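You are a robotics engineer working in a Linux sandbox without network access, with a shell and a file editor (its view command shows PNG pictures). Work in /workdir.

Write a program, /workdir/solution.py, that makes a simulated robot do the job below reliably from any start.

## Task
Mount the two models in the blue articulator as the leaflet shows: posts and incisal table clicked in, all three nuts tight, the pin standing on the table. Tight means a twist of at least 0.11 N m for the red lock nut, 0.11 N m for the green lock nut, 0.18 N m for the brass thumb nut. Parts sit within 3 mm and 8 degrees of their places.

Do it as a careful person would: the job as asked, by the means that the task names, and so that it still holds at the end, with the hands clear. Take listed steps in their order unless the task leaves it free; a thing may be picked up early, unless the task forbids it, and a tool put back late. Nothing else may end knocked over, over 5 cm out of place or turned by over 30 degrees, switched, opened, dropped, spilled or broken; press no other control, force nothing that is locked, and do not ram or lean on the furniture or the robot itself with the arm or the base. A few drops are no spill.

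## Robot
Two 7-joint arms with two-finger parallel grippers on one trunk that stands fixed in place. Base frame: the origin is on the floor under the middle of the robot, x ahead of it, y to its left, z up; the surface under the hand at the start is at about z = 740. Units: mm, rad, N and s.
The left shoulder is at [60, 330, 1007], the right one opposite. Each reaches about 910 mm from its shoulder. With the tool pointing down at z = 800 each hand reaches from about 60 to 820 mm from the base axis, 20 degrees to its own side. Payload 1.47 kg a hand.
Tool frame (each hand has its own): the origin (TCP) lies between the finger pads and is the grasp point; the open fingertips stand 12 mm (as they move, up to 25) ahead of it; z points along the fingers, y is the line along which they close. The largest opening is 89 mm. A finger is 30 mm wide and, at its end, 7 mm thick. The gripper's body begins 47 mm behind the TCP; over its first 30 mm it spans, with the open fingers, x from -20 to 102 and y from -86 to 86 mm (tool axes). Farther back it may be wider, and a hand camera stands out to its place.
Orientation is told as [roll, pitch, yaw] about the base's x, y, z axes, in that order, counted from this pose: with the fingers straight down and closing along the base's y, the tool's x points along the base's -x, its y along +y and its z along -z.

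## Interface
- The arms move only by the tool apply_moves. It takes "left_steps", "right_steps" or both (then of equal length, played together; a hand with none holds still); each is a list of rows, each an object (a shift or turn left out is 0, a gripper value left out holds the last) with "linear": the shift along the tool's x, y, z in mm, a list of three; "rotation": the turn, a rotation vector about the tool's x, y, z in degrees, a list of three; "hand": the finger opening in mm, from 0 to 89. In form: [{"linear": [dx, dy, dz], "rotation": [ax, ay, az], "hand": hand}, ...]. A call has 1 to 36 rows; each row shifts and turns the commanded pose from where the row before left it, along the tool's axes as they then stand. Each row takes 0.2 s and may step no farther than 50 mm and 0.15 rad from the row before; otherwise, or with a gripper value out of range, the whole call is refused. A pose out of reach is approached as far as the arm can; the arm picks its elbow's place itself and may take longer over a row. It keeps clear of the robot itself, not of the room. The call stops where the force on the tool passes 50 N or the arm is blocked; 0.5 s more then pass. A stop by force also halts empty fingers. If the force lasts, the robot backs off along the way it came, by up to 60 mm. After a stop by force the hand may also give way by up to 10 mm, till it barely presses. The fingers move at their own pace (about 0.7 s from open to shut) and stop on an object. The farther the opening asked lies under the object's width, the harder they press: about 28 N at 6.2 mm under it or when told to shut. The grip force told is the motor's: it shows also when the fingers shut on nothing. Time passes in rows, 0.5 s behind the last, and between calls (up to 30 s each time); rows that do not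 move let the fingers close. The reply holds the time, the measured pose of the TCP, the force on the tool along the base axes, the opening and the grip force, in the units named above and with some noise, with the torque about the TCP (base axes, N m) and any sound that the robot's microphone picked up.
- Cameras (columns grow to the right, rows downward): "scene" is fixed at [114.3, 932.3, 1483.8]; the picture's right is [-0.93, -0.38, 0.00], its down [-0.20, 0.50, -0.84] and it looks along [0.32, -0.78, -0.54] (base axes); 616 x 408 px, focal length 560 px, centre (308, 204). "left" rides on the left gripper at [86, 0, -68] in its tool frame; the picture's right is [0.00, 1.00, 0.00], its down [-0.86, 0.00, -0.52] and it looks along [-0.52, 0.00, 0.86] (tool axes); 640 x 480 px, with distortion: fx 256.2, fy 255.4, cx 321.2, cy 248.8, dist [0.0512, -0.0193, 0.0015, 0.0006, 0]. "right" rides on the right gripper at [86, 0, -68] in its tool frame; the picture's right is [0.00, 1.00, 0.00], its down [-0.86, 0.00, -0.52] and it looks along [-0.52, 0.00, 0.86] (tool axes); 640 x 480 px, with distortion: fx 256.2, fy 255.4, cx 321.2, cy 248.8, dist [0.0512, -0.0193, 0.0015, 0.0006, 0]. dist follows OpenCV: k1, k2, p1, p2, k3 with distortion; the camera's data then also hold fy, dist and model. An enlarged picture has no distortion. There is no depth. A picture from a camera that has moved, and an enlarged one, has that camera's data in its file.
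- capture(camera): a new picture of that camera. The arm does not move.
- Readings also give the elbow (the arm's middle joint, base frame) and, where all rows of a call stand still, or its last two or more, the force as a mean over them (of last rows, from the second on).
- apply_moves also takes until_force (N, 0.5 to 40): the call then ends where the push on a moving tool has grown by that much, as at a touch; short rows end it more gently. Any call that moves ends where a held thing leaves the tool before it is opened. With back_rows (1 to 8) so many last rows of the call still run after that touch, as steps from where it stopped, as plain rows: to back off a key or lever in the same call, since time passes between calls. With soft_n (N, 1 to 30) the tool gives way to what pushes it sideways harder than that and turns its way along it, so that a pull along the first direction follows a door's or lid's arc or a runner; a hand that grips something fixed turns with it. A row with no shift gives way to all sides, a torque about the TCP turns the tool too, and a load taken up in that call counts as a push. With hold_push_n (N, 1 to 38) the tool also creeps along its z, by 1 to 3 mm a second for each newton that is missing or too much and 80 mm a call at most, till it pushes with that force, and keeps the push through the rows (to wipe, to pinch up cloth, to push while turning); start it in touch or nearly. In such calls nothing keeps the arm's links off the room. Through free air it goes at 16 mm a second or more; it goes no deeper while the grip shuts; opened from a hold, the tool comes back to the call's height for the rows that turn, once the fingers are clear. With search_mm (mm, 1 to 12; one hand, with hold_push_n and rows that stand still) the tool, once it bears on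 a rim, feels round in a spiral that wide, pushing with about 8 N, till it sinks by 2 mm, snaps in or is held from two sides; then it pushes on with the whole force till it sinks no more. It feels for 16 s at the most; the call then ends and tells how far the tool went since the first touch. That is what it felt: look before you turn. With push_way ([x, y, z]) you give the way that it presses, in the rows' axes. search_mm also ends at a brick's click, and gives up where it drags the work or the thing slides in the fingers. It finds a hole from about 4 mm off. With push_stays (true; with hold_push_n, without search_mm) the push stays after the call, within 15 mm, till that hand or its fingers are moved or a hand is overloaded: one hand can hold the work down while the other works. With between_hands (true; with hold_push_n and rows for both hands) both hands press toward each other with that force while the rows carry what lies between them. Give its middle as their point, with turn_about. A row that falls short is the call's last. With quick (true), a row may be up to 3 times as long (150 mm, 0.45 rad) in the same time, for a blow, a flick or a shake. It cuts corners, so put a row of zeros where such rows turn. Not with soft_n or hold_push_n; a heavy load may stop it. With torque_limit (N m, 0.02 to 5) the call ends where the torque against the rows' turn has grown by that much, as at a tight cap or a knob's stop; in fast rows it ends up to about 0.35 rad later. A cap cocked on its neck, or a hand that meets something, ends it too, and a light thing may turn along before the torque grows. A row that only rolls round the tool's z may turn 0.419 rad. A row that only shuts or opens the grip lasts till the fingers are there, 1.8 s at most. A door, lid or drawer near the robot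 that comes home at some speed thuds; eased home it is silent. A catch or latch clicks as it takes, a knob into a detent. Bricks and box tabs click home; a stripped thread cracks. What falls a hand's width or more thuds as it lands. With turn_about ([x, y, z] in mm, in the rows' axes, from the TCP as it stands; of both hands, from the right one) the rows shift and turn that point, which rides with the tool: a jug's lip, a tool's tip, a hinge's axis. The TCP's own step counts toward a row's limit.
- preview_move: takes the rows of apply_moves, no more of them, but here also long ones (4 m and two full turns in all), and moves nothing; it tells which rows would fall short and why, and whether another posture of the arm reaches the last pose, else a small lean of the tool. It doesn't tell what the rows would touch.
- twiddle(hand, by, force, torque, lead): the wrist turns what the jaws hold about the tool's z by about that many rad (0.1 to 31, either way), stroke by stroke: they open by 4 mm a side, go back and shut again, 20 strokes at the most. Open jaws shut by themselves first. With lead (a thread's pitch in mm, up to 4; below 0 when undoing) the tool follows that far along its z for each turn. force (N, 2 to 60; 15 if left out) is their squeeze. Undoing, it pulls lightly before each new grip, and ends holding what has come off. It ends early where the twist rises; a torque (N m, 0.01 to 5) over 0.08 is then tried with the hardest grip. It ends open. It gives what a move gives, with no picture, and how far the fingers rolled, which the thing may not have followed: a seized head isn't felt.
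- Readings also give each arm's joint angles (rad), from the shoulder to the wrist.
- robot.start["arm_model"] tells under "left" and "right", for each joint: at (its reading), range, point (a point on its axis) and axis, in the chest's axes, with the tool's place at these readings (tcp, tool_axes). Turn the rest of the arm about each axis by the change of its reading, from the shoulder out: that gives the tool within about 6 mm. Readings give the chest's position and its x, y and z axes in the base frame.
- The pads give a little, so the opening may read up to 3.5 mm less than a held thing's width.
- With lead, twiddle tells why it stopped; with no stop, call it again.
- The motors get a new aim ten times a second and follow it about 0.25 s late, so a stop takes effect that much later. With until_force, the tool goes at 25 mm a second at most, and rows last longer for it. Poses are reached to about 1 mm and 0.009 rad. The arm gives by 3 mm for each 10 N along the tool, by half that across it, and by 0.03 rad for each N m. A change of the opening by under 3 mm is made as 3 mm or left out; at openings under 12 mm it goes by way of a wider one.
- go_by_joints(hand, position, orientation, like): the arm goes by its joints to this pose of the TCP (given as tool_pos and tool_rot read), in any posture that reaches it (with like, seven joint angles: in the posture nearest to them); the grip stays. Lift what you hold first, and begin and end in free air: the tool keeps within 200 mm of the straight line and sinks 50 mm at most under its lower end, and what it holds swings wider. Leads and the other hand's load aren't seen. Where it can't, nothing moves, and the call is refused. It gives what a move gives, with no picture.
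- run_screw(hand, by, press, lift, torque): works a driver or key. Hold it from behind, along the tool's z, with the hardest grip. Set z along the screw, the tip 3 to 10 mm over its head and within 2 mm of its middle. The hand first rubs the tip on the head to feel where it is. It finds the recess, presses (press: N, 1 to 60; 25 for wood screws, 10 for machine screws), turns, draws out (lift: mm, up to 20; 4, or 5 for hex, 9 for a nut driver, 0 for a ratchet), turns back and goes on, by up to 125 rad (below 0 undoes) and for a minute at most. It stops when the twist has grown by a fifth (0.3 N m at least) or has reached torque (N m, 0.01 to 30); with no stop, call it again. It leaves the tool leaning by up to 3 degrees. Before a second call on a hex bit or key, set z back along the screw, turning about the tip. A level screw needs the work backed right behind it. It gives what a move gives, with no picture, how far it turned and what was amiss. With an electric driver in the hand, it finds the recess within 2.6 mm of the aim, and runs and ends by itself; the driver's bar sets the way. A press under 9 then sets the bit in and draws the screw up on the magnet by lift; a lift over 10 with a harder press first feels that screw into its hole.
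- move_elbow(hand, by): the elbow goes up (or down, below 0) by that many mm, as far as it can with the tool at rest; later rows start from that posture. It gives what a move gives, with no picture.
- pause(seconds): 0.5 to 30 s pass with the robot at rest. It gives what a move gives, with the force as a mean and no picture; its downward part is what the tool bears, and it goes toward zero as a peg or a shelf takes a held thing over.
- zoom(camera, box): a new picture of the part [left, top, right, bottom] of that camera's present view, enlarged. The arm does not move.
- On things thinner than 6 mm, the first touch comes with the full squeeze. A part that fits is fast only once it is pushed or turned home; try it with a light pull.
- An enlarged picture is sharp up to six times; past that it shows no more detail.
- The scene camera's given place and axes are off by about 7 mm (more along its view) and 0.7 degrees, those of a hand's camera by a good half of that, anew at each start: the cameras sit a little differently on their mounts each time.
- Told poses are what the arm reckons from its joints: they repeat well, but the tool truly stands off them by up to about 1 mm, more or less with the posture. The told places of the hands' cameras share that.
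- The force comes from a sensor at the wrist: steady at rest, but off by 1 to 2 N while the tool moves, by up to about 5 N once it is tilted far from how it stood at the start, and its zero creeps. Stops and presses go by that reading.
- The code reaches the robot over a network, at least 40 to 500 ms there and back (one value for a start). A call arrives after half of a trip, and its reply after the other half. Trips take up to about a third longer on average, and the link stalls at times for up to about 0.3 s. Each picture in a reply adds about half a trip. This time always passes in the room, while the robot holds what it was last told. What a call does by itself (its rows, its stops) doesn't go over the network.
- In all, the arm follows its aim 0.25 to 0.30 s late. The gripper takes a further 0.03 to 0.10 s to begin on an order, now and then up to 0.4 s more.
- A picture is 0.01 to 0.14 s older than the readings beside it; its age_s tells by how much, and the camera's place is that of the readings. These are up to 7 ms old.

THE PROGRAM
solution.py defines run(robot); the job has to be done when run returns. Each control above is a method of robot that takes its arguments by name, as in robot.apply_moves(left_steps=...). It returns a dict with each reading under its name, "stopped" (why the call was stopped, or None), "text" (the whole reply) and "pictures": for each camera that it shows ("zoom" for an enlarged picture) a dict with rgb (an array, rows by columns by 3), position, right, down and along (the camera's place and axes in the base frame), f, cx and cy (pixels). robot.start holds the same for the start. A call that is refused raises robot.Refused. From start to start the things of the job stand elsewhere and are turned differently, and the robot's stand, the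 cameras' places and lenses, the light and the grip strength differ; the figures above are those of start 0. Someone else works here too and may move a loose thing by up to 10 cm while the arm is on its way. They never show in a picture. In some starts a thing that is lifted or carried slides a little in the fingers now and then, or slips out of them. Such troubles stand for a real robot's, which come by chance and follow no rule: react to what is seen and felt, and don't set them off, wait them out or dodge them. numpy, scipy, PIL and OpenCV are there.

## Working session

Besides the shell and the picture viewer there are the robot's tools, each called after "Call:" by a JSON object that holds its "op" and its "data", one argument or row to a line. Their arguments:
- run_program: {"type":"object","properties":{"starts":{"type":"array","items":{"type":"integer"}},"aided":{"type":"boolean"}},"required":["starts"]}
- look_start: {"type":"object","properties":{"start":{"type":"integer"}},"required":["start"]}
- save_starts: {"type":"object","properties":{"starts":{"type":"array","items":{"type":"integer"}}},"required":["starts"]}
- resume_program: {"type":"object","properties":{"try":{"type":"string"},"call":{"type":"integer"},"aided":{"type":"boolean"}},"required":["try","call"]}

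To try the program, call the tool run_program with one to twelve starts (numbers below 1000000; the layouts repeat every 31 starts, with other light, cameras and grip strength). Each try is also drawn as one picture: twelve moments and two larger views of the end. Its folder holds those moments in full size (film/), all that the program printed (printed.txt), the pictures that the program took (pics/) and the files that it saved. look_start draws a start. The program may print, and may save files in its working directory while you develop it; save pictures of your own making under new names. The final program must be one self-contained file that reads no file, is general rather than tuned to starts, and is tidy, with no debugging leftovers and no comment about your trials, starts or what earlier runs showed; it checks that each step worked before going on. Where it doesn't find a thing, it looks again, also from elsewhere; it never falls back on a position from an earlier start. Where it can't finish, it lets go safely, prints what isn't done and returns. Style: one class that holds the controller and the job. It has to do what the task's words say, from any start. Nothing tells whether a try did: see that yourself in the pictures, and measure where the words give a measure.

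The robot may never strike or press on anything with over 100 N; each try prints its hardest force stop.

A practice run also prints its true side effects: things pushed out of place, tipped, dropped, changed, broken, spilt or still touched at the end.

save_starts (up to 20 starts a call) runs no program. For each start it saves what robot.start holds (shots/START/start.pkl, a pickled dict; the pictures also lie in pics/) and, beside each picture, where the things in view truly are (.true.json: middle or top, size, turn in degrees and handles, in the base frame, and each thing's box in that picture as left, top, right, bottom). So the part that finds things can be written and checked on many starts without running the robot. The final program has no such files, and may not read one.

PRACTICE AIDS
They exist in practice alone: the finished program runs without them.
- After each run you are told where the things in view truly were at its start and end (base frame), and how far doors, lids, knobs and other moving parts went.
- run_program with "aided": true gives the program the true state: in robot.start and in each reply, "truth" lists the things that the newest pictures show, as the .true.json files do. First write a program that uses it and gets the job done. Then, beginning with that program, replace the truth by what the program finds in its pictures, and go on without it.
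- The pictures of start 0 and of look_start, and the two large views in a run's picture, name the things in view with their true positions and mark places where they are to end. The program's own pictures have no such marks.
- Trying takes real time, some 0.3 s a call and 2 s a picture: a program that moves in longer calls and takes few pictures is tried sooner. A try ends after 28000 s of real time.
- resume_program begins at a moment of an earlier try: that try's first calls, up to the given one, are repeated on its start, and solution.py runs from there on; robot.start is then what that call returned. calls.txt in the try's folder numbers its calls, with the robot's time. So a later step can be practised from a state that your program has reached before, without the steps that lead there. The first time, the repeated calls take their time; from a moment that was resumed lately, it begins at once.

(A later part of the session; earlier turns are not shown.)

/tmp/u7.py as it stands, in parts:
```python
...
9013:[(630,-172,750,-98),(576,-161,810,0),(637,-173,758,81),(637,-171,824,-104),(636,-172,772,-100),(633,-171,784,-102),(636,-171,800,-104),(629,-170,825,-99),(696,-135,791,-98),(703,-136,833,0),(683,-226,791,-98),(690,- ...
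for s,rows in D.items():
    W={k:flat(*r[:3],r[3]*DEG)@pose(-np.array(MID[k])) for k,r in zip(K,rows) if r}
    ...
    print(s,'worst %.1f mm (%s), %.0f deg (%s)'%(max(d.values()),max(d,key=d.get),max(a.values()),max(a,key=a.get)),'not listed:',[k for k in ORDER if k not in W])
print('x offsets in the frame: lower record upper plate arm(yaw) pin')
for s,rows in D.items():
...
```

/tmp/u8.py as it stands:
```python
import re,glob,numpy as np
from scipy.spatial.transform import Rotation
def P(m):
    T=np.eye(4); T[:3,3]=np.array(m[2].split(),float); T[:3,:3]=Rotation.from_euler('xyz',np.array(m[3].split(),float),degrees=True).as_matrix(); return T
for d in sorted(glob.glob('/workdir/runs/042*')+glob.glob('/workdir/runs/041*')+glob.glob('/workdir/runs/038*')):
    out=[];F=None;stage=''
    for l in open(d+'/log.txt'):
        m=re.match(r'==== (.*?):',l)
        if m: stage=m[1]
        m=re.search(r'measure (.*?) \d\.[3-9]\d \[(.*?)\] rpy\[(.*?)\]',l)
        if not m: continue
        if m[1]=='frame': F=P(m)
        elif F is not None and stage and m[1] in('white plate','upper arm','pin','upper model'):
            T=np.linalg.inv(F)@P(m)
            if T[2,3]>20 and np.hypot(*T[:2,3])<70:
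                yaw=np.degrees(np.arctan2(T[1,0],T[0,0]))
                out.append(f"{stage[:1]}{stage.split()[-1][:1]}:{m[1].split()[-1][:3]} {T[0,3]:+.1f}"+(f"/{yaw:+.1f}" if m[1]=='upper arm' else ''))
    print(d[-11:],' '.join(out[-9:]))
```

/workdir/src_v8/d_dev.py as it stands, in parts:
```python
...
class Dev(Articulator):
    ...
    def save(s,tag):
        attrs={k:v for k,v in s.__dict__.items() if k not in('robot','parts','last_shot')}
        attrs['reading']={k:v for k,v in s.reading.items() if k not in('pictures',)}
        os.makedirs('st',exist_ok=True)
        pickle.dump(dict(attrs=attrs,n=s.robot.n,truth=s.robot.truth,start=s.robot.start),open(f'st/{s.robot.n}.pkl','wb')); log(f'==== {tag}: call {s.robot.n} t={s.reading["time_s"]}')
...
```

Call:
{"op": "run_program", "data": {
  "starts": [20000,20001,20002,20003,20004,20005,20006,20007,20008,20009,20010,20011],
  "aided": false
}}

```text
start 20000: the program ran to its end; ended at 1431 s after 553 calls; force stops 0; side effects: none; picture: runs/054_start20000/film.png
truly, at the start (base frame, mm): articulator frame middle [563.0, -93.0, 750.0], turned -92.0 degrees; incisal pin middle [706.0, -36.0, 789.0], turned -86.0 degrees; black mounting plate middle [393.0, -90.0, 746.0], turned -176.0 degrees; white mounting plate middle [560.0, 167.0, 755.0], turned -149.0 degrees; yellow lower model middle [350.0, 44.0, 752.0], turned -104.0 degrees; purple bite record middle [472.0, -258.0, 744.0], turned -96.0 degrees; green upper model middle [499.0, 74.0, 754.0], turned -83.0 degrees; upper arm middle [668.0, -333.0, 748.0], turned -17.0 degrees; red post middle [706.0, 11.0, 793.0], turned -86.0 degrees; red lock nut middle [447.0, -177.0, 747.0], turned -3.0 degrees; green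 post middle [703.0, 63.0, 793.0], turned -86.0 degrees; green lock nut middle [573.0, 46.0, 747.0], turned -115.0 degrees; incisal table middle [632.0, -202.0, 747.0], turned 165.0 degrees; brass thumb nut middle [355.0, -205.0, 747.0], turned -67.0 degrees; small steel ring middle [499.0, 245.0, 767.0], turned -90.0 degrees; yellow silicone ring middle [584.0, 245.0, 767.0], turned -90.0 degrees
truly, at the end (base frame, mm): articulator frame middle [563.0, -92.0, 750.0], turned -93.0 degrees; incisal pin middle [507.0, -89.0, 810.0], turned -93.0 degrees; black mounting plate middle [569.0, -92.0, 758.0], turned -94.0 degrees; white mounting plate middle [569.0, -93.0, 824.0], turned -97.0 degrees; yellow lower model middle [568.0, -92.0, 772.0], turned -94.0 degrees; purple bite record middle [565.0, -92.0, 784.0], turned -96.0 degrees; green upper model middle [568.0, -93.0, 800.0], turned -98.0 degrees; upper arm middle [561.0, -92.0, 825.0], turned -93.0 degrees; red post middle [625.0, -50.0, 791.0], turned -93.0 degrees; red lock nut middle [632.0, -50.0, 833.0], turned -66.0 degrees; green post middle [620.0, -141.0, 791.0], turned -93.0 degrees; green lock nut middle [627.0, -142.0, 833.0], turned -172.0 degrees; incisal table middle [508.0, -89.0, 760.0], turned 177.0 degrees; brass thumb nut middle [569.0, -93.0, 832.0], turned -20.0 degrees; three-tooth segment middle [520.0, -518.0, 765.0], turned -90.0 degrees; bridge die middle [519.0, -552.0, 763.0], turned -90.0 degrees
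All parts are mounted.

start 20001: the program ran to its end; ended at 1562 s after 640 calls; force stops 0; side effects: none; picture: runs/054_start20001/film.png
truly, at the start (base frame, mm): articulator frame middle [567.0, -115.0, 750.0], turned -99.0 degrees; incisal pin middle [689.0, 13.0, 789.0], turned -90.0 degrees; black mounting plate middle [574.0, -237.0, 746.0], turned 179.0 degrees; white mounting plate middle [758.0, 100.0, 755.0], turned 107.0 degrees; yellow lower model middle [428.0, 8.0, 752.0], turned -62.0 degrees; purple bite record middle [700.0, -242.0, 744.0], turned -111.0 degrees; green upper model middle [598.0, 44.0, 754.0], turned 176.0 degrees; upper arm middle [688.0, -364.0, 748.0], turned -176.0 degrees; red post middle [692.0, 60.0, 793.0], turned -90.0 degrees; red lock nut middle [361.0, -156.0, 747.0], turned -111.0 degrees; green post middle [692.0, 112.0, 793.0], turned -90.0 degrees; green lock nut middle [466.0, -317.0, 747.0], turned 141.0 degrees; incisal table middle [685.0, -115.0, 747.0], turned -58.0 degrees; brass thumb nut middle [578.0, 144.0, 747.0], turned -41.0 degrees; premolar die middle [519.0, -484.0, 763.0], turned -90.0 degrees; small steel ring middle [499.0, 245.0, 767.0], turned -90.0 degrees
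truly, at the end (base frame, mm): articulator frame middle [567.0, -114.0, 750.0], turned -100.0 degrees; incisal pin middle [513.0, -105.0, 810.0], turned -70.0 degrees; black mounting plate middle [574.0, -116.0, 758.0], turned -100.0 degrees; white mounting plate middle [574.0, -116.0, 824.0], turned 76.0 degrees; yellow lower model middle [573.0, -116.0, 772.0], turned -101.0 degrees; purple bite record middle [570.0, -115.0, 784.0], turned -102.0 degrees; green upper model middle [573.0, -116.0, 800.0], turned -104.0 degrees; upper arm middle [565.0, -115.0, 825.0], turned -100.0 degrees; red post middle [634.0, -79.0, 791.0], turned -99.0 degrees; red lock nut middle [641.0, -80.0, 833.0], turned -178.0 degrees; green post middle [618.0, -170.0, 791.0], turned -100.0 degrees; green lock nut middle [625.0, -171.0, 833.0], turned -109.0 degrees; incisal table middle [512.0, -105.0, 760.0], turned -9.0 degrees; brass thumb nut middle [573.0, -116.0, 832.0], turned -152.0 degrees; three-tooth segment middle [519.0, -519.0, 765.0], turned -90.0 degrees; bridge die middle [519.0, -552.0, 763.0], turned -90.0 degrees
All parts are mounted.

start 20002: the program ran to its end; ended at 1637 s after 599 calls; force stops 0; side effects: none; picture: runs/054_start20002/film.png
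truly, at the start (base frame, mm): articulator frame middle [601.0, -82.0, 750.0], turned -87.0 degrees; incisal pin middle [753.0, -6.0, 789.0], turned -94.0 degrees; black mounting plate middle [434.0, -90.0, 746.0], turned 143.0 degrees; white mounting plate middle [594.0, 196.0, 755.0], turned 0.0 degrees; yellow lower model middle [383.0, 113.0, 752.0], turned -110.0 degrees; purple bite record middle [394.0, -214.0, 744.0], turned -69.0 degrees; green upper model middle [608.0, 54.0, 754.0], turned 64.0 degrees; upper arm middle [740.0, -293.0, 748.0], turned -90.0 degrees; red post middle [759.0, 41.0, 793.0], turned -94.0 degrees; red lock nut middle [591.0, -182.0, 747.0], turned 39.0 degrees; green post middle [762.0, 93.0, 793.0], turned -94.0 degrees; green lock nut middle [631.0, -338.0, 747.0], turned 128.0 degrees; incisal table middle [536.0, -240.0, 747.0], turned 0.0 degrees; brass thumb nut middle [471.0, 59.0, 747.0], turned -78.0 degrees; small steel ring middle [549.0, 295.0, 767.0], turned -90.0 degrees; large steel ring middle [549.0, 375.0, 767.0], turned -90.0 degrees
truly, at the end (base frame, mm): articulator frame middle [576.0, -102.0, 750.0], turned -95.0 degrees; incisal pin middle [520.0, -98.0, 810.0], turned -125.0 degrees; black mounting plate middle [582.0, -103.0, 758.0], turned -96.0 degrees; white mounting plate middle [582.0, -103.0, 824.0], turned -100.0 degrees; yellow lower model middle [581.0, -103.0, 772.0], turned -96.0 degrees; purple bite record middle [578.0, -103.0, 784.0], turned -98.0 degrees; green upper model middle [581.0, -104.0, 800.0], turned -100.0 degrees; upper arm middle [574.0, -102.0, 825.0], turned -95.0 degrees; red post middle [639.0, -61.0, 791.0], turned -95.0 degrees; red lock nut middle [646.0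, -62.0, 833.0], turned 64.0 degrees; green post middle [631.0, -153.0, 791.0], turned -96.0 degrees; green lock nut middle [639.0, -154.0, 833.0], turned 69.0 degrees; incisal table middle [521.0, -97.0, 760.0], turned -96.0 degrees; brass thumb nut middle [582.0, -103.0, 832.0], turned -151.0 degrees; left incisor segment middle [570.0, -536.0, 765.0], turned -90.0 degrees; bridge die middle [569.0, -502.0, 763.0], turned -90.0 degrees
All parts are mounted.

start 20003: the program ran to its end; ended at 1535 s after 617 calls; force stops 0; side effects: none; picture: runs/054_start20003/film.png
truly, at the start (base frame, mm): articulator frame middle [613.0, -139.0, 750.0], turned -85.0 degrees; incisal pin middle [717.0, -19.0, 789.0], turned -74.0 degrees; black mounting plate middle [461.0, -30.0, 746.0], turned 175.0 degrees; white mounting plate middle [697.0, 158.0, 755.0], turned -68.0 degrees; yellow lower model middle [408.0, 81.0, 752.0], turned -93.0 degrees; purple bite record middle [407.0, -230.0, 744.0], turned 72.0 degrees; green upper model middle [600.0, 31.0, 754.0], turned 102.0 degrees; upper arm middle [651.0, -390.0, 748.0], turned -91.0 degrees; red post middle [707.0, 26.0, 793.0], turned -74.0 degrees; red lock nut middle [476.0, -179.0, 747.0], turned -148.0 degrees; green post middle [693.0, 76.0, 793.0], turned -74.0 degrees; green lock nut middle [611.0, -250.0, 747.0], turned -73.0 degrees; incisal table middle [754.0, -401.0, 747.0], turned -158.0 degrees; brass thumb nut middle [752.0, -148.0, 747.0], turned 77.0 degrees; small steel ring middle [549.0, 245.0, 767.0], turned -90.0 degrees; yellow silicone ring middle [634.0, 245.0, 767.0], turned -90.0 degrees
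truly, at the end (base frame, mm): articulator frame middle [613.0, -139.0, 750.0], turned -86.0 degrees; incisal pin middle [558.0, -143.0, 810.0], turned -86.0 degrees; black mounting plate middle [620.0, -139.0, 758.0], turned 93.0 degrees; white mounting plate middle [620.0, -139.0, 824.0], turned -91.0 degrees; yellow lower model middle [619.0, -139.0, 772.0], turned -88.0 degrees; purple bite record middle [616.0, -139.0, 784.0], turned -89.0 degrees; green upper model middle [619.0, -139.0, 800.0], turned -91.0 degrees; upper arm middle [611.0, -139.0, 825.0], turned -86.0 degrees; red post middle [670.0, -89.0, 791.0], turned -86.0 degrees; red lock nut middle [677.0, -89.0, 833.0], turned 161.0 degrees; green post middle [676.0, -181.0, 791.0], turned -86.0 degrees; green lock nut middle [683.0, -180.0, 833.0], turned -129.0 degrees; incisal table middle [558.0, -143.0, 760.0], turned 94.0 degrees; three-tooth segment middle [570.0, -518.0, 765.0], turned -90.0 degrees; bridge die middle [569.0, -552.0, 763.0], turned -90.0 degrees; left incisor segment middle [570.0, -586.0, 765.0], turned -90.0 degrees
All parts are mounted.

start 20004: the program ran to its end; ended at 1538 s after 574 calls; force stops 0; side effects: none; picture: runs/054_start20004/film.png
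truly, at the start (base frame, mm): articulator frame middle [629.0, -24.0, 750.0], turned -98.0 degrees; incisal pin middle [758.0, 102.0, 789.0], turned -77.0 degrees; black mounting plate middle [625.0, 137.0, 746.0], turned 171.0 degrees; white mounting plate middle [630.0, 229.0, 755.0], turned -46.0 degrees; yellow lower model middle [451.0, 229.0, 752.0], turned -156.0 degrees; purple bite record middle [459.0, -169.0, 744.0], turned 45.0 degrees; green upper model middle [472.0, -27.0, 754.0], turned -41.0 degrees; upper arm middle [694.0, -207.0, 748.0], turned -138.0 degrees; red post middle [750.0, 148.0, 793.0], turned -77.0 degrees; red lock nut middle [430.0, 136.0, 747.0], turned 16.0 degrees; green post middle [738.0, 198.0, 793.0], turned -77.0 degrees; green lock nut middle [744.0, 11.0, 747.0], turned 71.0 degrees; incisal table middle [400.0, -277.0, 747.0], turned -152.0 degrees; brass thumb nut middle [349.0, -164.0, 747.0], turned -15.0 degrees; small steel ring middle [549.0, 345.0, 767.0], turned -90.0 degrees; yellow silicone ring middle [634.0, 345.0, 767.0], turned -90.0 degrees
truly, at the end (base frame, mm): articulator frame middle [615.0, -14.0, 750.0], turned -88.0 degrees; incisal pin middle [559.0, -16.0, 810.0], turned -88.0 degrees; black mounting plate middle [621.0, -13.0, 758.0], turned 92.0 degrees; white mounting plate middle [621.0, -13.0, 824.0], turned -91.0 degrees; yellow lower model middle [620.0, -13.0, 772.0], turned -89.0 degrees; purple bite record middle [617.0, -13.0, 784.0], turned -90.0 degrees; green upper model middle [620.0, -12.0, 800.0], turned -92.0 degrees; upper arm middle [612.0, -13.0, 825.0], turned -87.0 degrees; red post middle [672.0, 35.0, 791.0], turned -88.0 degrees; red lock nut middle [679.0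, 35.0, 833.0], turned 24.0 degrees; green post middle [676.0, -57.0, 791.0], turned -88.0 degrees; green lock nut middle [683.0, -57.0, 833.0], turned 73.0 degrees; incisal table middle [559.0, -16.0, 760.0], turned -88.0 degrees; brass thumb nut middle [621.0, -13.0, 832.0], turned -109.0 degrees; left incisor segment middle [570.0, -486.0, 765.0], turned -90.0 degrees; large steel ring middle [549.0, 425.0, 767.0], turned -90.0 degrees
All parts are mounted.

start 20005: the program ran to its end; ended at 1485 s after 612 calls; force stops 0; side effects: none; picture: runs/054_start20005/film.png
truly, at the start (base frame, mm): articulator frame middle [609.0, -133.0, 750.0], turned -89.0 degrees; incisal pin middle [751.0, 124.0, 789.0], turned -65.0 degrees; black mounting plate middle [438.0, -183.0, 746.0], turned -34.0 degrees; white mounting plate middle [569.0, 206.0, 755.0], turned 58.0 degrees; yellow lower model middle [576.0, 86.0, 752.0], turned 159.0 degrees; purple bite record middle [400.0, -288.0, 744.0], turned -124.0 degrees; green upper model middle [482.0, -93.0, 754.0], turned -88.0 degrees; upper arm middle [623.0, -328.0, 748.0], turned -176.0 degrees; red post middle [734.0, 168.0, 793.0], turned -65.0 degrees; red lock nut middle [625.0, -31.0, 747.0], turned 78.0 degrees; green post middle [712.0, 215.0, 793.0], turned -65.0 degrees; green lock nut middle [753.0, -87.0, 747.0], turned -136.0 degrees; incisal table middle [751.0, -159.0, 747.0], turned 88.0 degrees; brass thumb nut middle [724.0, -346.0, 747.0], turned -8.0 degrees; small steel ring middle [549.0, 295.0, 767.0], turned -90.0 degrees; large steel ring middle [549.0, 375.0, 767.0], turned -90.0 degrees
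truly, at the end (base frame, mm): articulator frame middle [611.0, -132.0, 750.0], turned -91.0 degrees; incisal pin middle [556.0, -131.0, 810.0], turned -31.0 degrees; black mounting plate middle [617.0, -132.0, 758.0], turned 89.0 degrees; white mounting plate middle [617.0, -131.0, 824.0], turned 85.0 degrees; yellow lower model middle [616.0, -132.0, 772.0], turned -92.0 degrees; purple bite record middle [613.0, -132.0, 784.0], turned -94.0 degrees; green upper model middle [616.0, -131.0, 800.0], turned -96.0 degrees; upper arm middle [609.0, -131.0, 825.0], turned -90.0 degrees; red post middle [671.0, -87.0, 791.0], turned -91.0 degrees; red lock nut middle [678.0, -88.0, 833.0], turned 76.0 degrees; green post middle [669.0, -179.0, 791.0], turned -91.0 degrees; green lock nut middle [677.0, -180.0, 833.0], turned 124.0 degrees; incisal table middle [555.0, -132.0, 760.0], turned 90.0 degrees; brass thumb nut middle [617.0, -131.0, 832.0], turned 6.0 degrees; left incisor segment middle [570.0, -536.0, 765.0], turned -90.0 degrees; bridge die middle [569.0, -502.0, 763.0], turned -90.0 degrees
All parts are mounted.

start 20006: the program ran to its end; ended at 1468 s after 575 calls; force stops 0; side effects: none; picture: runs/054_start20006/film.png
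truly, at the start (base frame, mm): articulator frame middle [559.0, -208.0, 750.0], turned -83.0 degrees; incisal pin middle [587.0, -53.0, 789.0], turned -112.0 degrees; black mounting plate middle [382.0, -264.0, 746.0], turned 126.0 degrees; white mounting plate middle [728.0, -223.0, 755.0], turned -173.0 degrees; yellow lower model middle [434.0, 101.0, 752.0], turned 57.0 degrees; purple bite record middle [410.0, -417.0, 744.0], turned 152.0 degrees; green upper model middle [430.0, -14.0, 754.0], turned -143.0 degrees; upper arm middle [626.0, -387.0, 748.0], turned 22.0 degrees; red post middle [606.0, -11.0, 793.0], turned -112.0 degrees; red lock nut middle [418.0, -176.0, 747.0], turned -111.0 degrees; green post middle [626.0, 38.0, 793.0], turned -112.0 degrees; green lock nut middle [430.0, -117.0, 747.0], turned 166.0 degrees; incisal table middle [503.0, -377.0, 747.0], turned -8.0 degrees; brass thumb nut middle [729.0, -60.0, 747.0], turned -98.0 degrees; small steel ring middle [499.0, 195.0, 767.0], turned -90.0 degrees; post rack middle [604.0, -9.0, 752.0], turned -112.0 degrees
truly, at the end (base frame, mm): articulator frame middle [560.0, -208.0, 750.0], turned -83.0 degrees; incisal pin middle [505.0, -214.0, 810.0], turned -23.0 degrees; black mounting plate middle [566.0, -207.0, 758.0], turned -84.0 degrees; white mounting plate middle [566.0, -207.0, 824.0], turned 93.0 degrees; yellow lower model middle [565.0, -207.0, 772.0], turned -84.0 degrees; purple bite record middle [562.0, -207.0, 784.0], turned -86.0 degrees; green upper model middle [565.0, -207.0, 800.0], turned -88.0 degrees; upper arm middle [558.0, -208.0, 825.0], turned -83.0 degrees; red post middle [613.0, -156.0, 791.0], turned -83.0 degrees; red lock nut middle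 [621.0, -155.0, 833.0], turned -134.0 degrees; green post middle [624.0, -247.0, 791.0], turned -83.0 degrees; green lock nut middle [631.0, -246.0, 833.0], turned 23.0 degrees; incisal table middle [505.0, -214.0, 760.0], turned -83.0 degrees; brass thumb nut middle [566.0, -207.0, 832.0], turned -129.0 degrees; premolar die middle [519.0, -534.0, 763.0], turned -90.0 degrees; three-tooth segment middle [520.0, -568.0, 765.0], turned -90.0 degrees
All parts are mounted.

start 20007: the program ran to its end; ended at 1530 s after 590 calls; force stops 0; side effects: none; picture: runs/054_start20007/film.png
truly, at the start (base frame, mm): articulator frame middle [553.0, -172.0, 750.0], turned -89.0 degrees; incisal pin middle [708.0, 65.0, 789.0], turned -80.0 degrees; black mounting plate middle [415.0, -3.0, 746.0], turned -42.0 degrees; white mounting plate middle [433.0, 174.0, 755.0], turned -57.0 degrees; yellow lower model middle [512.0, 42.0, 752.0], turned -111.0 degrees; purple bite record middle [338.0, -298.0, 744.0], turned -78.0 degrees; green upper model middle [603.0, 75.0, 754.0], turned 96.0 degrees; upper arm middle [584.0, -353.0, 748.0], turned -75.0 degrees; red post middle [703.0, 112.0, 793.0], turned -80.0 degrees; red lock nut middle [694.0, -35.0, 747.0], turned 4.0 degrees; green post middle [694.0, 163.0, 793.0], turned -80.0 degrees; green lock nut middle [365.0, -112.0, 747.0], turned 10.0 degrees; incisal table middle [365.0, -205.0, 747.0], turned 146.0 degrees; brass thumb nut middle [693.0, -215.0, 747.0], turned 29.0 degrees; small steel ring middle [499.0, 245.0, 767.0], turned -90.0 degrees; premolar die middle [519.0, -484.0, 763.0], turned -90.0 degrees
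truly, at the end (base frame, mm): articulator frame middle [554.0, -172.0, 750.0], turned -89.0 degrees; incisal pin middle [498.0, -174.0, 810.0], turned -29.0 degrees; black mounting plate middle [561.0, -172.0, 758.0], turned 90.0 degrees; white mounting plate middle [560.0, -173.0, 824.0], turned 86.0 degrees; yellow lower model middle [560.0, -173.0, 772.0], turned -92.0 degrees; green upper model middle [560.0, -173.0, 800.0], turned -94.0 degrees; upper arm middle [552.0, -173.0, 825.0], turned -89.0 degrees; red post middle [613.0, -125.0, 791.0], turned -89.0 degrees; red lock nut middle [620.0, -125.0, 833.0], turned 9.0 degrees; green post middle [615.0, -217.0, 791.0], turned -89.0 degrees; green lock nut middle [622.0, -217.0, 833.0], turned -78.0 degrees; incisal table middle [499.0, -173.0, 760.0], turned 1.0 degrees; brass thumb nut middle [560.0, -173.0, 832.0], turned 52.0 degrees; three-tooth segment middle [520.0, -518.0, 765.0], turned -90.0 degrees; bridge die middle [519.0, -552.0, 763.0], turned -90.0 degrees; left incisor segment middle [520.0, -586.0, 765.0], turned -90.0 degrees
All parts are mounted.

start 20008: the program ran to its end; ended at 1475 s after 608 calls; force stops 0; side effects: none; picture: runs/054_start20008/film.png
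truly, at the start (base frame, mm): articulator frame middle [615.0, 12.0, 750.0], turned -96.0 degrees; incisal pin middle [709.0, 214.0, 789.0], turned -96.0 degrees; black mounting plate middle [451.0, 182.0, 746.0], turned 55.0 degrees; white mounting plate middle [748.0, 78.0, 755.0], turned 97.0 degrees; yellow lower model middle [513.0, 281.0, 752.0], turned 28.0 degrees; purple bite record middle [753.0, -5.0, 744.0], turned 10.0 degrees; green upper model middle [614.0, 144.0, 754.0], turned -175.0 degrees; upper arm middle [652.0, -223.0, 748.0], turned -10.0 degrees; red post middle [717.0, 260.0, 793.0], turned -96.0 degrees; red lock nut middle [542.0, -156.0, 747.0], turned -145.0 degrees; green post middle [722.0, 312.0, 793.0], turned -96.0 degrees; green lock nut middle [505.0, 105.0, 747.0], turned 168.0 degrees; incisal table middle [449.0, -69.0, 747.0], turned 58.0 degrees; brass thumb nut middle [445.0, -228.0, 747.0], turned 34.0 degrees; small steel ring middle [549.0, 395.0, 767.0], turned -90.0 degrees; yellow silicone ring middle [634.0, 395.0, 767.0], turned -90.0 degrees
truly, at the end (base frame, mm): articulator frame middle [616.0, 12.0, 750.0], turned -97.0 degrees; incisal pin middle [560.0, 19.0, 810.0], turned 174.0 degrees; black mounting plate middle [622.0, 11.0, 758.0], turned 83.0 degrees; white mounting plate middle [622.0, 12.0, 824.0], turned 79.0 degrees; yellow lower model middle [621.0, 12.0, 772.0], turned -97.0 degrees; green upper model middle [621.0, 12.0, 800.0], turned -102.0 degrees; upper arm middle [613.0, 13.0, 825.0], turned -96.0 degrees; red post middle [680.0, 50.0, 791.0], turned -97.0 degrees; red lock nut middle [687.0, 50.0, 833.0], turned -151.0 degrees; green post middle [670.0, -41.0, 791.0], turned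 -97.0 degrees; green lock nut middle [677.0, -42.0, 833.0], turned 107.0 degrees; incisal table middle [561.0, 18.0, 760.0], turned 83.0 degrees; brass thumb nut middle [622.0, 12.0, 832.0], turned -14.0 degrees; large steel ring middle [549.0, 475.0, 767.0], turned -90.0 degrees; left incisor segment middle [569.0, -436.0, 765.0], turned -90.0 degrees; blue model base middle [599.0, -560.0, 755.0], turned -90.0 degrees
All parts are mounted.

start 20009: the program ran to its end; ended at 1602 s after 663 calls; force stops 0; side effects: none; picture: runs/054_start20009/film.png
truly, at the start (base frame, mm): articulator frame middle [662.0, -14.0, 750.0], turned -94.0 degrees; incisal pin middle [697.0, 188.0, 789.0], turned -99.0 degrees; black mounting plate middle [559.0, 142.0, 746.0], turned 49.0 degrees; white mounting plate middle [495.0, -131.0, 755.0], turned -9.0 degrees; yellow lower model middle [439.0, 78.0, 752.0], turned -86.0 degrees; purple bite record middle [466.0, -241.0, 744.0], turned 81.0 degrees; green upper model middle [660.0, 107.0, 754.0], turned -98.0 degrees; upper arm middle [636.0, -259.0, 748.0], turned 129.0 degrees; red post middle [707.0, 233.0, 793.0], turned -99.0 degrees; red lock nut middle [525.0, -14.0, 747.0], turned -7.0 degrees; green post middle [714.0, 285.0, 793.0], turned -99.0 degrees; green lock nut middle [801.0, -234.0, 747.0], turned -142.0 degrees; incisal table middle [823.0, -115.0, 747.0], turned -106.0 degrees; brass thumb nut middle [635.0, -129.0, 747.0], turned -111.0 degrees; post rack middle [704.0, 234.0, 752.0], turned -99.0 degrees; small steel ring middle [599.0, 345.0, 767.0], turned -90.0 degrees
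truly, at the end (base frame, mm): articulator frame middle [619.0, -33.0, 750.0], turned -74.0 degrees; incisal pin middle [566.0, -49.0, 810.0], turned -44.0 degrees; black mounting plate middle [625.0, -32.0, 758.0], turned -75.0 degrees; white mounting plate middle [625.0, -32.0, 824.0], turned -79.0 degrees; yellow lower model middle [624.0, -32.0, 772.0], turned -76.0 degrees; green upper model middle [624.0, -32.0, 800.0], turned -79.0 degrees; upper arm middle [617.0, -34.0, 825.0], turned -74.0 degrees; red post middle [664.0, 27.0, 791.0], turned -74.0 degrees; red lock nut middle [670.0, 29.0, 833.0], turned 131.0 degrees; green post middle [688.0, -61.0, 791.0], turned -74.0 degrees; green lock nut middle [695.0, -60.0, 833.0], turned 140.0 degrees; incisal table middle [565.0, -48.0, 760.0], turned -165.0 degrees; brass thumb nut middle [625.0, -32.0, 832.0], turned -24.0 degrees; left incisor segment middle [620.0, -486.0, 765.0], turned -90.0 degrees; large steel ring middle [599.0, 425.0, 767.0], turned -90.0 degrees; bridge die middle [619.0, -452.0, 763.0], turned -90.0 degrees
All parts are mounted.

start 20010: the program ran to its end; ended at 1368 s after 564 calls; force stops 0; side effects: none; picture: runs/054_start20010/film.png
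truly, at the start (base frame, mm): articulator frame middle [661.0, -23.0, 750.0], turned -104.0 degrees; incisal pin middle [676.0, 119.0, 789.0], turned -84.0 degrees; black mounting plate middle [375.0, 17.0, 746.0], turned 124.0 degrees; white mounting plate middle [721.0, 282.0, 755.0], turned 0.0 degrees; yellow lower model middle [400.0, 179.0, 752.0], turned -48.0 degrees; purple bite record middle [511.0, -32.0, 744.0], turned 146.0 degrees; green upper model middle [585.0, 247.0, 754.0], turned -163.0 degrees; upper arm middle [655.0, -190.0, 748.0], turned -81.0 degrees; red post middle [674.0, 166.0, 793.0], turned -84.0 degrees; red lock nut middle [475.0, 45.0, 747.0], turned -44.0 degrees; green post middle [669.0, 218.0, 793.0], turned -84.0 degrees; green lock nut middle [433.0, -177.0, 747.0], turned -83.0 degrees; incisal table middle [500.0, -287.0, 747.0], turned 155.0 degrees; brass thumb nut middle [534.0, -114.0, 747.0], turned -124.0 degrees; small steel ring middle [499.0, 345.0, 767.0], turned -90.0 degrees; premolar die middle [519.0, -384.0, 763.0], turned -90.0 degrees
truly, at the end (base frame, mm): articulator frame middle [617.0, 3.0, 750.0], turned -95.0 degrees; incisal pin middle [563.0, 7.0, 810.0], turned -5.0 degrees; black mounting plate middle [624.0, 2.0, 758.0], turned 84.0 degrees; white mounting plate middle [624.0, 1.0, 824.0], turned -100.0 degrees; yellow lower model middle [623.0, 2.0, 772.0], turned -97.0 degrees; purple bite record middle [620.0, 2.0, 784.0], turned -98.0 degrees; green upper model middle [623.0, 1.0, 800.0], turned -99.0 degrees; upper arm middle [616.0, 2.0, 825.0], turned -95.0 degrees; red post middle [681.0, 43.0, 791.0], turned -95.0 degrees; red lock nut middle [688.0, 42.0, 833.0], turned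 -49.0 degrees; green post middle [673.0, -49.0, 791.0], turned -95.0 degrees; green lock nut middle [680.0, -49.0, 833.0], turned -148.0 degrees; incisal table middle [562.0, 7.0, 760.0], turned 85.0 degrees; brass thumb nut middle [624.0, 1.0, 832.0], turned -169.0 degrees; left incisor segment middle [520.0, -486.0, 765.0], turned -90.0 degrees; bridge die middle [519.0, -452.0, 763.0], turned -90.0 degrees
All parts are mounted.

start 20011: the program ran to its end; ended at 1611 s after 608 calls; force stops 0; side effects: none; picture: runs/054_start20011/film.png
truly, at the start (base frame, mm): articulator frame middle [589.0, -160.0, 750.0], turned -114.0 degrees; incisal pin middle [762.0, -8.0, 789.0], turned -90.0 degrees; black mounting plate middle [374.0, -1.0, 746.0], turned 174.0 degrees; white mounting plate middle [669.0, 136.0, 755.0], turned -95.0 degrees; yellow lower model middle [526.0, 166.0, 752.0], turned -88.0 degrees; purple bite record middle [410.0, -305.0, 744.0], turned -138.0 degrees; green upper model middle [606.0, -18.0, 754.0], turned -158.0 degrees; upper arm middle [697.0, -383.0, 748.0], turned 121.0 degrees; red post middle [765.0, 39.0, 793.0], turned -90.0 degrees; red lock nut middle [463.0, -201.0, 747.0], turned -171.0 degrees; green post middle [765.0, 91.0, 793.0], turned -90.0 degrees; green lock nut middle [495.0, -354.0, 747.0], turned 59.0 degrees; incisal table middle [748.0, -103.0, 747.0], turned -138.0 degrees; brass thumb nut middle [720.0, -175.0, 747.0], turned 136.0 degrees; small steel ring middle [549.0, 245.0, 767.0], turned -90.0 degrees; yellow silicone ring middle [634.0, 245.0, 767.0], turned -90.0 degrees
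truly, at the end (base frame, mm): articulator frame middle [589.0, -160.0, 750.0], turned -115.0 degrees; incisal pin middle [539.0, -136.0, 810.0], turned -86.0 degrees; black mounting plate middle [594.0, -164.0, 758.0], turned -116.0 degrees; white mounting plate middle [594.0, -164.0, 824.0], turned 59.0 degrees; yellow lower model middle [593.0, -163.0, 772.0], turned -116.0 degrees; purple bite record middle [590.0, -162.0, 784.0], turned -117.0 degrees; green upper model middle [593.0, -163.0, 800.0], turned -119.0 degrees; upper arm middle [587.0, -160.0, 825.0], turned -116.0 degrees; red post middle [662.0, -144.0, 791.0], turned -115.0 degrees; red lock nut middle [668.0, -148.0, 833.0], turned -45.0 degrees; green post middle [622.0, -228.0, 791.0], turned -116.0 degrees; green lock nut middle [629.0, -231.0, 833.0], turned 4.0 degrees; incisal table middle [538.0, -137.0, 760.0], turned -116.0 degrees; brass thumb nut middle [594.0, -164.0, 832.0], turned 68.0 degrees; three-tooth segment middle [570.0, -518.0, 765.0], turned -90.0 degrees; bridge die middle [569.0, -552.0, 763.0], turned -90.0 degrees
All parts are mounted.
```

```bash
cd /workdir; python3 - <<'E'
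s=open('/tmp/u7.py').read()
a=s.index('D={'); b=s.index('for s,rows in D.items()')
D='''D={20000:[(563,-92,750,-93),(507,-89,810,0),(569,-92,758,-94),(569,-93,824,-97),(568,-92,772,-94),(565,-92,784,-96),(568,-93,800,-98),(561,-92,825,-93),(625,-50,791,-93),(632,-50,833,0),(620,-141,791,-93),(627,-142,833,0),(508,-89,760,177),(569,-93,832,0)],
20001:[(567,-114,750,-100),(513,-105,810,0),(574,-116,758,-100),(574,-116,824,76),(573,-116,772,-101),(570,-115,784,-102),(573,-116,800,-104),(565,-115,825,-100),(634,-79,791,-99),(641,-80,833,0),(618,-170,791,-100),(625,-171,833,0),(512,-105,760,-9),(573,-116,832,0)],
20002:[(576,-102,750,-95),(520,-98,810,0),(582,-103,758,-96),(582,-103,824,-100),(581,-103,772,-96),(578,-103,784,-98),(581,-104,800,-100),(574,-102,825,-95),(639,-61,791,-95),(646,-62,833,0),(631,-153,791,-96),(639,-154,833,0),(521,-97,760,-96),(582,-103,832,0)],
20003:[(613,-139,750,-86),(558,-143,810,0),(620,-139,758,93),(620,-139,824,-91),(619,-139,772,-88),(616,-139,784,-89),(619,-139,800,-91),(611,-139,825,-86),(670,-89,791,-86),(677,-89,833,0),(676,-181,791,-86),(683,-180,833,0),(558,-143,760,94),N],
20004:[(615,-14,750,-88),(559,-16,810,0),(621,-13,758,92),(621,-13,824,-91),(620,-13,772,-89),(617,-13,784,-90),(620,-12,800,-92),(612,-13,825,-87),(672,35,791,-88),(679,35,833,0),(676,-57,791,-88),(683,-57,833,0),(559,-16,760,-88),(621,-13,832,0)],
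20005:[(611,-132,750,-91),(556,-131,810,0),(617,-132,758,89),(617,-131,824,85),(616,-132,772,-92),(613,-132,784,-94),(616,-131,800,-96),(609,-131,825,-90),(671,-87,791,-91),(678,-88,833,0),(669,-179,791,-91),(677,-180,833,0),(555,-132,760,90),(617,-131,832,0)],
20006:[(560,-208,750,-83),(505,-214,810,0),(566,-207,758,-84),(566,-207,824,93),(565,-207,772,-84),(562,-207,784,-86),(565,-207,800,-88),(558,-208,825,-83),(613,-156,791,-83),(621,-155,833,0),(624,-247,791,-83),(631,-246,833,0),(505,-214,760,-83),(566,-207,832,0)],
20007:[(554,-172,750,-89),(498,-174,810,0),(561,-172,758,90),(560,-173,824,86),(560,-173,772,-92),N,(560,-173,800,-94),(552,-173,825,-89),(613,-125,791,-89),(620,-125,833,0),(615,-217,791,-89),(622,-217,833,0),(499,-173,760,1),(560,-173,832,0)],
20008:[(616,12,750,-97),(560,19,810,0),(622,11,758,83),(622,12,824,79),(621,12,772,-97),N,(621,12,800,-102),(613,13,825,-96),(680,50,791,-97),(687,50,833,0),(670,-41,791,-97),(677,-42,833,0),(561,18,760,83),(622,12,832,0)],
20009:[(619,-33,750,-74),(566,-49,810,0),(625,-32,758,-75),(625,-32,824,-79),(624,-32,772,-76),N,(624,-32,800,-79),(617,-34,825,-74),(664,27,791,-74),(670,29,833,0),(688,-61,791,-74),(695,-60,833,0),(565,-48,760,-165),(625,-32,832,0)],
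20010:[(617,3,750,-95),(563,7,810,0),(624,2,758,84),(624,1,824,-100),(623,2,772,-97),(620,2,784,-98),(623,1,800,-99),(616,2,825,-95),(681,43,791,-95),(688,42,833,0),(673,-49,791,-95),(680,-49,833,0),(562,7,760,85),(624,1,832,0)],
20011:[(589,-160,750,-115),(539,-136,810,0),(594,-164,758,-116),(594,-164,824,59),(593,-163,772,-116),(590,-162,784,-117),(593,-163,800,-119),(587,-160,825,-116),(662,-144,791,-115),(668,-148,833,0),(622,-228,791,-116),(629,-231,833,0),(538,-137,760,-116),(594,-164,832,0)]}
'''
open('/tmp/u8.py','w').write(s[:a]+D+s[b:])
E
python3 /tmp/u8.py; ls runs/054_start20007 runs/054_start20007/film; head -c 1500 runs/054_start20007/calls.txt
```

```text
runs/054_start20007:
calls.txt
film
film.png
pics
printed.txt
solution.py

runs/054_start20007/film:
00_0s.png
01_43s.png
02_104s.png
03_149s.png
04_207s.png
05_289s.png
06_480s.png
07_659s.png
08_813s.png
09_1009s.png
10_1346s.png
11_1530s.png
1 4.2 s go_by_joints
2 8.9 s apply_moves
3 11.1 s go_by_joints
4 14.7 s apply_moves
5 14.9 s zoom
6 15.9 s zoom
7 19.0 s apply_moves
8 19.1 s zoom
9 23.4 s apply_moves
10 26.4 s go_by_joints
11 29.5 s apply_moves
12 29.7 s zoom
13 33.0 s apply_moves
14 33.2 s zoom
15 37.5 s apply_moves
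16 42.8 s apply_moves
17 44.1 s apply_moves
18 44.3 s zoom
19 47.8 s apply_moves
20 48.0 s zoom
21 51.5 s apply_moves
22 51.7 s zoom
23 55.6 s apply_moves
24 55.8 s zoom
25 60.2 s apply_moves
26 60.4 s zoom
27 66.0 s apply_moves
28 70.5 s apply_moves
29 70.7 s zoom
30 74.1 s apply_moves
31 74.3 s zoom
32 77.8 s apply_moves
33 78.0 s zoom
34 81.8 s apply_moves
35 82.0 s zoom
36 86.5 s apply_moves
37 86.7 s zoom
38 92.7 s apply_moves
39 96.2 s apply_moves
40 96.5 s zoom
41 97.3 s zoom
42 98.3 s zoom
43 99.0 s zoom
44 99.8 s zoom
45 100.6 s zoom
46 101.9 s zoom
47 103.0 s zoom
48 103.8 s zoom
49 104.8 s zoom
50 105.2 s zoom
51 105.6 s zoom
52 105.9 s zoom
53 108.8 s apply_moves
54 109.1 s zoom
55 110.2 s zoom
56 110.6 s zoom
57 111.0 s zoom
58 111.3 s zoom
59 111.6 s zoom
60 111.9 s zoom
61 112.2 s zoom
62 113.5 s zoom
63 114.9 s zoom
64 116.6 s zoom
65 120.7 s apply_moves
66 123.9 s apply_moves
67 124.1 s zoom
68 126.7 s zoom
69 128.7 s zoom
70 131.9 s apply_moves
71 132.1 s zoom
72 137.8 s move_elbow
73 141.0 s apply_moves
74 145.4 s apply_moves
75 145.7 s zoom
76 147.6 s apply_moves
77 148.9 s apply_moves
78 150.3 s apply_moves
79 152.8 s apply_moves
80 154.3 s apply_moves
81 155.6 s apply_moveTraceback (most recent call last):
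  File "/tmp/u8.py", line 7, in <module>
    20003:[(613,-139,750,-86),(558,-143,810,0),(620,-139,758,93),(620,-139,824,-91),(619,-139,772,-88),(616,-139,784,-89),(619,-139,800,-91),(611,-139,825,-86),(670,-89,791,-86),(677,-89,833,0),(676,-181,791,-86),(683,-180,833,0),(558,-143,760,94),N],
                                                                                                                                                                                                                                                        ^
NameError: name 'N' is not defined
```

View /workdir/runs/054_start20009/film.png

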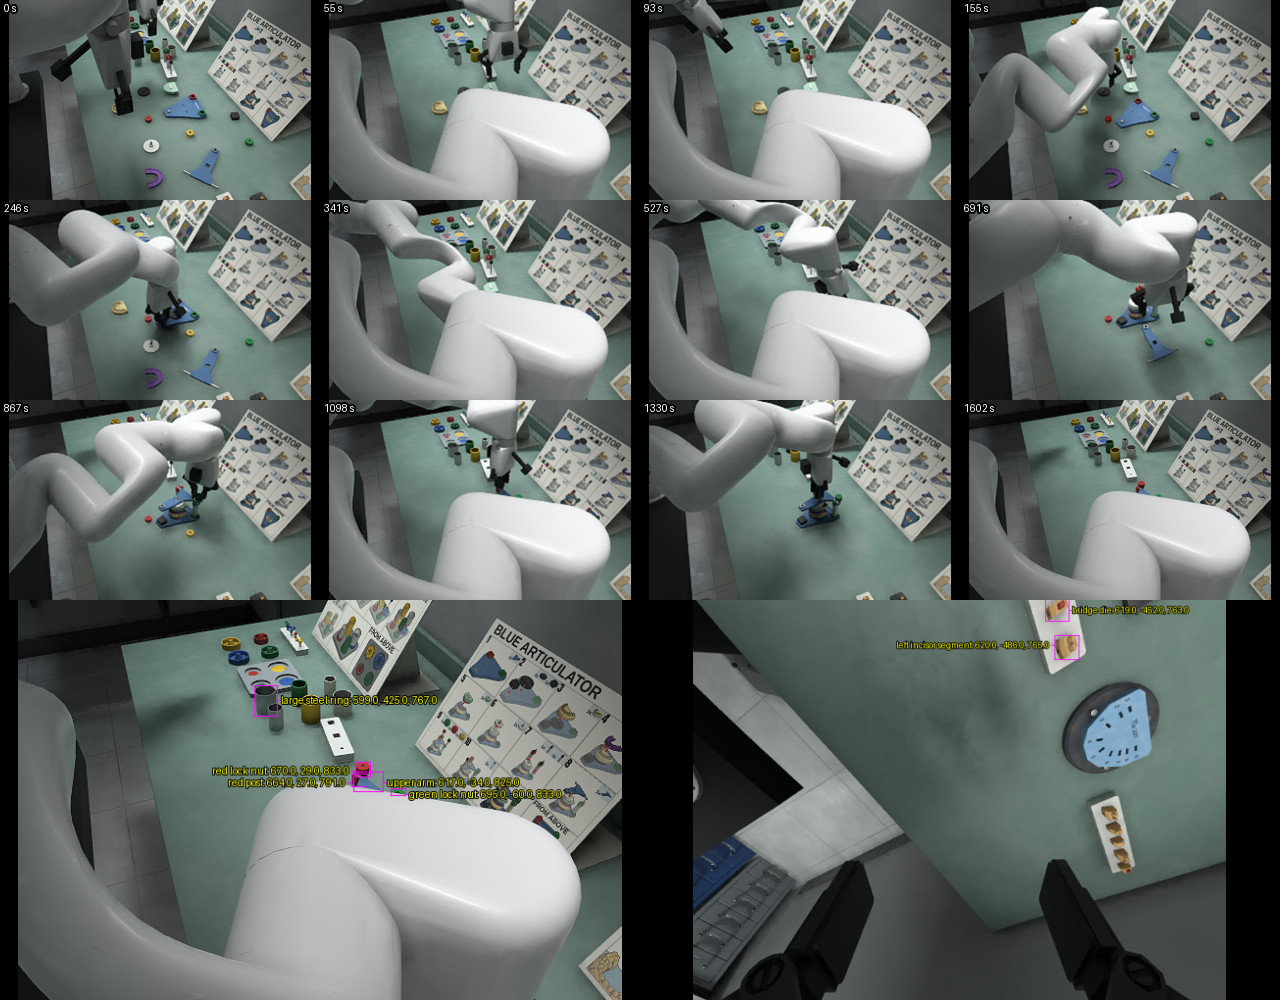

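```bash
cd /workdir && sed -i 's/^D={20000/N=None\nD={20000/' /tmp/u8.py && python3 /tmp/u8.py; python3 - <<'E'
import glob
from PIL import Image, ImageDraw
import numpy as np
rows=[]
for s in (20003,20007,20008,20009):
    fs=sorted(glob.glob(f'/workdir/runs/054_start{s}/pics/*zoom*.png'),key=lambda f:int(f.split('/')[-1].split('_')[0]))
    print(s,len(fs),[f.split('/')[-1] for f in fs[-3:]])
    rows.append([fs[-2],fs[-5],fs[-10]])
W=Image.new('RGB',(3*426,4*320))
for i,r in enumerate(rows):
    for j,f in enumerate(r):
        im=np.array(Image.open(f).convert('RGB').resize((426,320))).astype(float); im=Image.fromarray(np.clip(255*(im/np.percentile(im,99))**.75,0,255).astype(np.uint8))
        ImageDraw.Draw(im).text((4,4),f[18:],fill=(255,255,0)); W.paste(im,(426*j,320*i))
W.save('/tmp/m.png')
E
```

```text
20003 134 ['657_zoom.png', '675_zoom.png', '676_zoom.png']
20007 139 ['629_zoom.png', '646_zoom.png', '647_zoom.png']
20008 125 ['645_zoom.png', '667_zoom.png', '668_zoom.png']
20009 145 ['705_zoom.png', '724_zoom.png', '725_zoom.png']Traceback (most recent call last):
  File "/tmp/u8.py", line 7, in <module>
    20003:[(613,-139,750,-86),(558,-143,810,0),(620,-139,758,93),(620,-139,824,-91),(619,-139,772,-88),(616,-139,784,-89),(619,-139,800,-91),(611,-139,825,-86),(670,-89,791,-86),(677,-89,833,0),(676,-181,791,-86),(683,-180,833,0),(558,-143,760,94),N],
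                                                                                                                                                                                                                                                        ^
NameError: name 'N' is not defined
```

View /tmp/m.png

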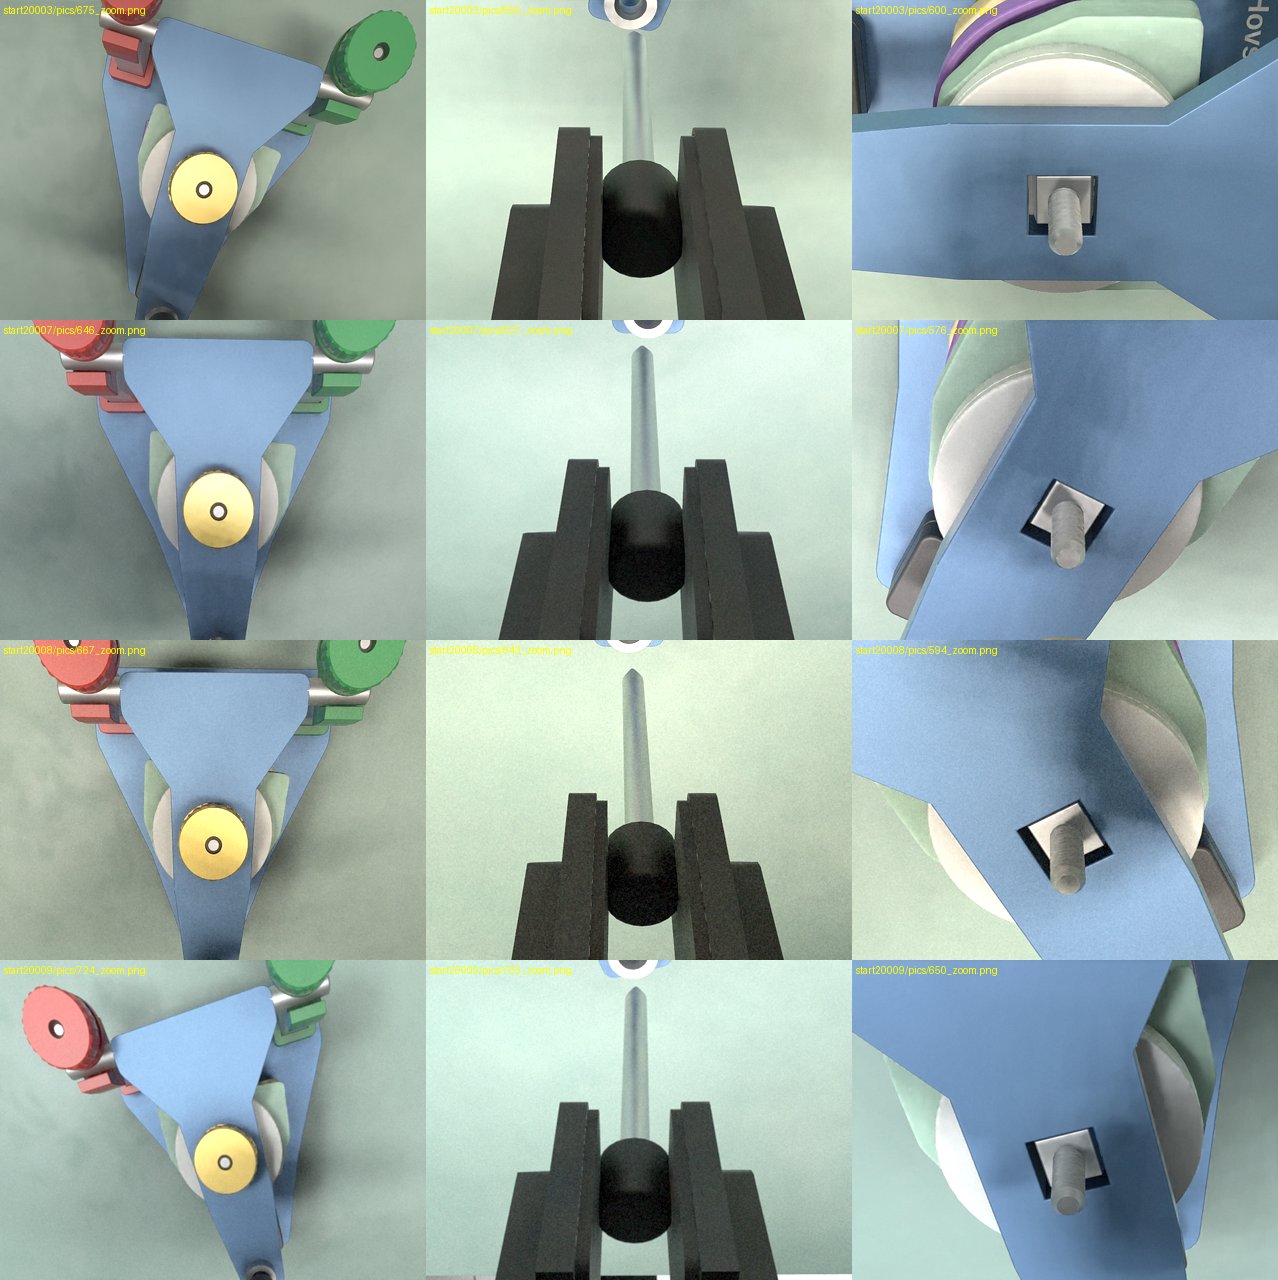

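```bash
cd /workdir && python3 - <<'E'
s=open('/tmp/u7.py').read(); t=open('/tmp/u8.py').read()
D=t[t.index('D={20000'):t.index('for s,rows in D.items()')]
open('/tmp/u8.py','w').write(s[:s.index('\nD={')+1]+D+s[s.index('for s,rows in D.items()'):s.index("print('x offsets")])
E
python3 /tmp/u8.py; for s in 20000 20001 20002 20003 20004 20005 20006 20007 20008 20009 20010 20011; do echo $s $(grep -c twiddle runs/054_start$s/calls.txt) $(ls runs/054_start$s/pics | grep -c png); done
```

```text
20000 worst 1.3 mm (brass nut), 5 deg (upper model) not listed: []
20001 worst 1.7 mm (upper arm), 4 deg (upper model) not listed: []
20002 worst 1.9 mm (upper model), 5 deg (upper model) not listed: []
20003 worst 1.1 mm (red nut), 5 deg (white plate) not listed: ['brass nut']
20004 worst 2.0 mm (upper model), 4 deg (upper model) not listed: []
20005 worst 1.6 mm (brass nut), 5 deg (upper model) not listed: []
20006 worst 1.3 mm (incisal table), 5 deg (upper model) not listed: []
20007 worst 1.6 mm (brass nut), 5 deg (upper model) not listed: ['bite record']
20008 worst 1.7 mm (upper arm), 5 deg (upper model) not listed: ['bite record']
20009 worst 1.6 mm (green nut), 5 deg (upper model) not listed: ['bite record']
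20010 worst 1.9 mm (upper model), 5 deg (white plate) not listed: []
20011 worst 2.0 mm (green post), 6 deg (white plate) not listed: []
20000 9 128
20001 9 144
20002 9 136
20003 9 137
20004 9 125
20005 9 130
20006 9 128
20007 9 142
20008 9 128
20009 9 148
20010 9 127
20011 9 134
```

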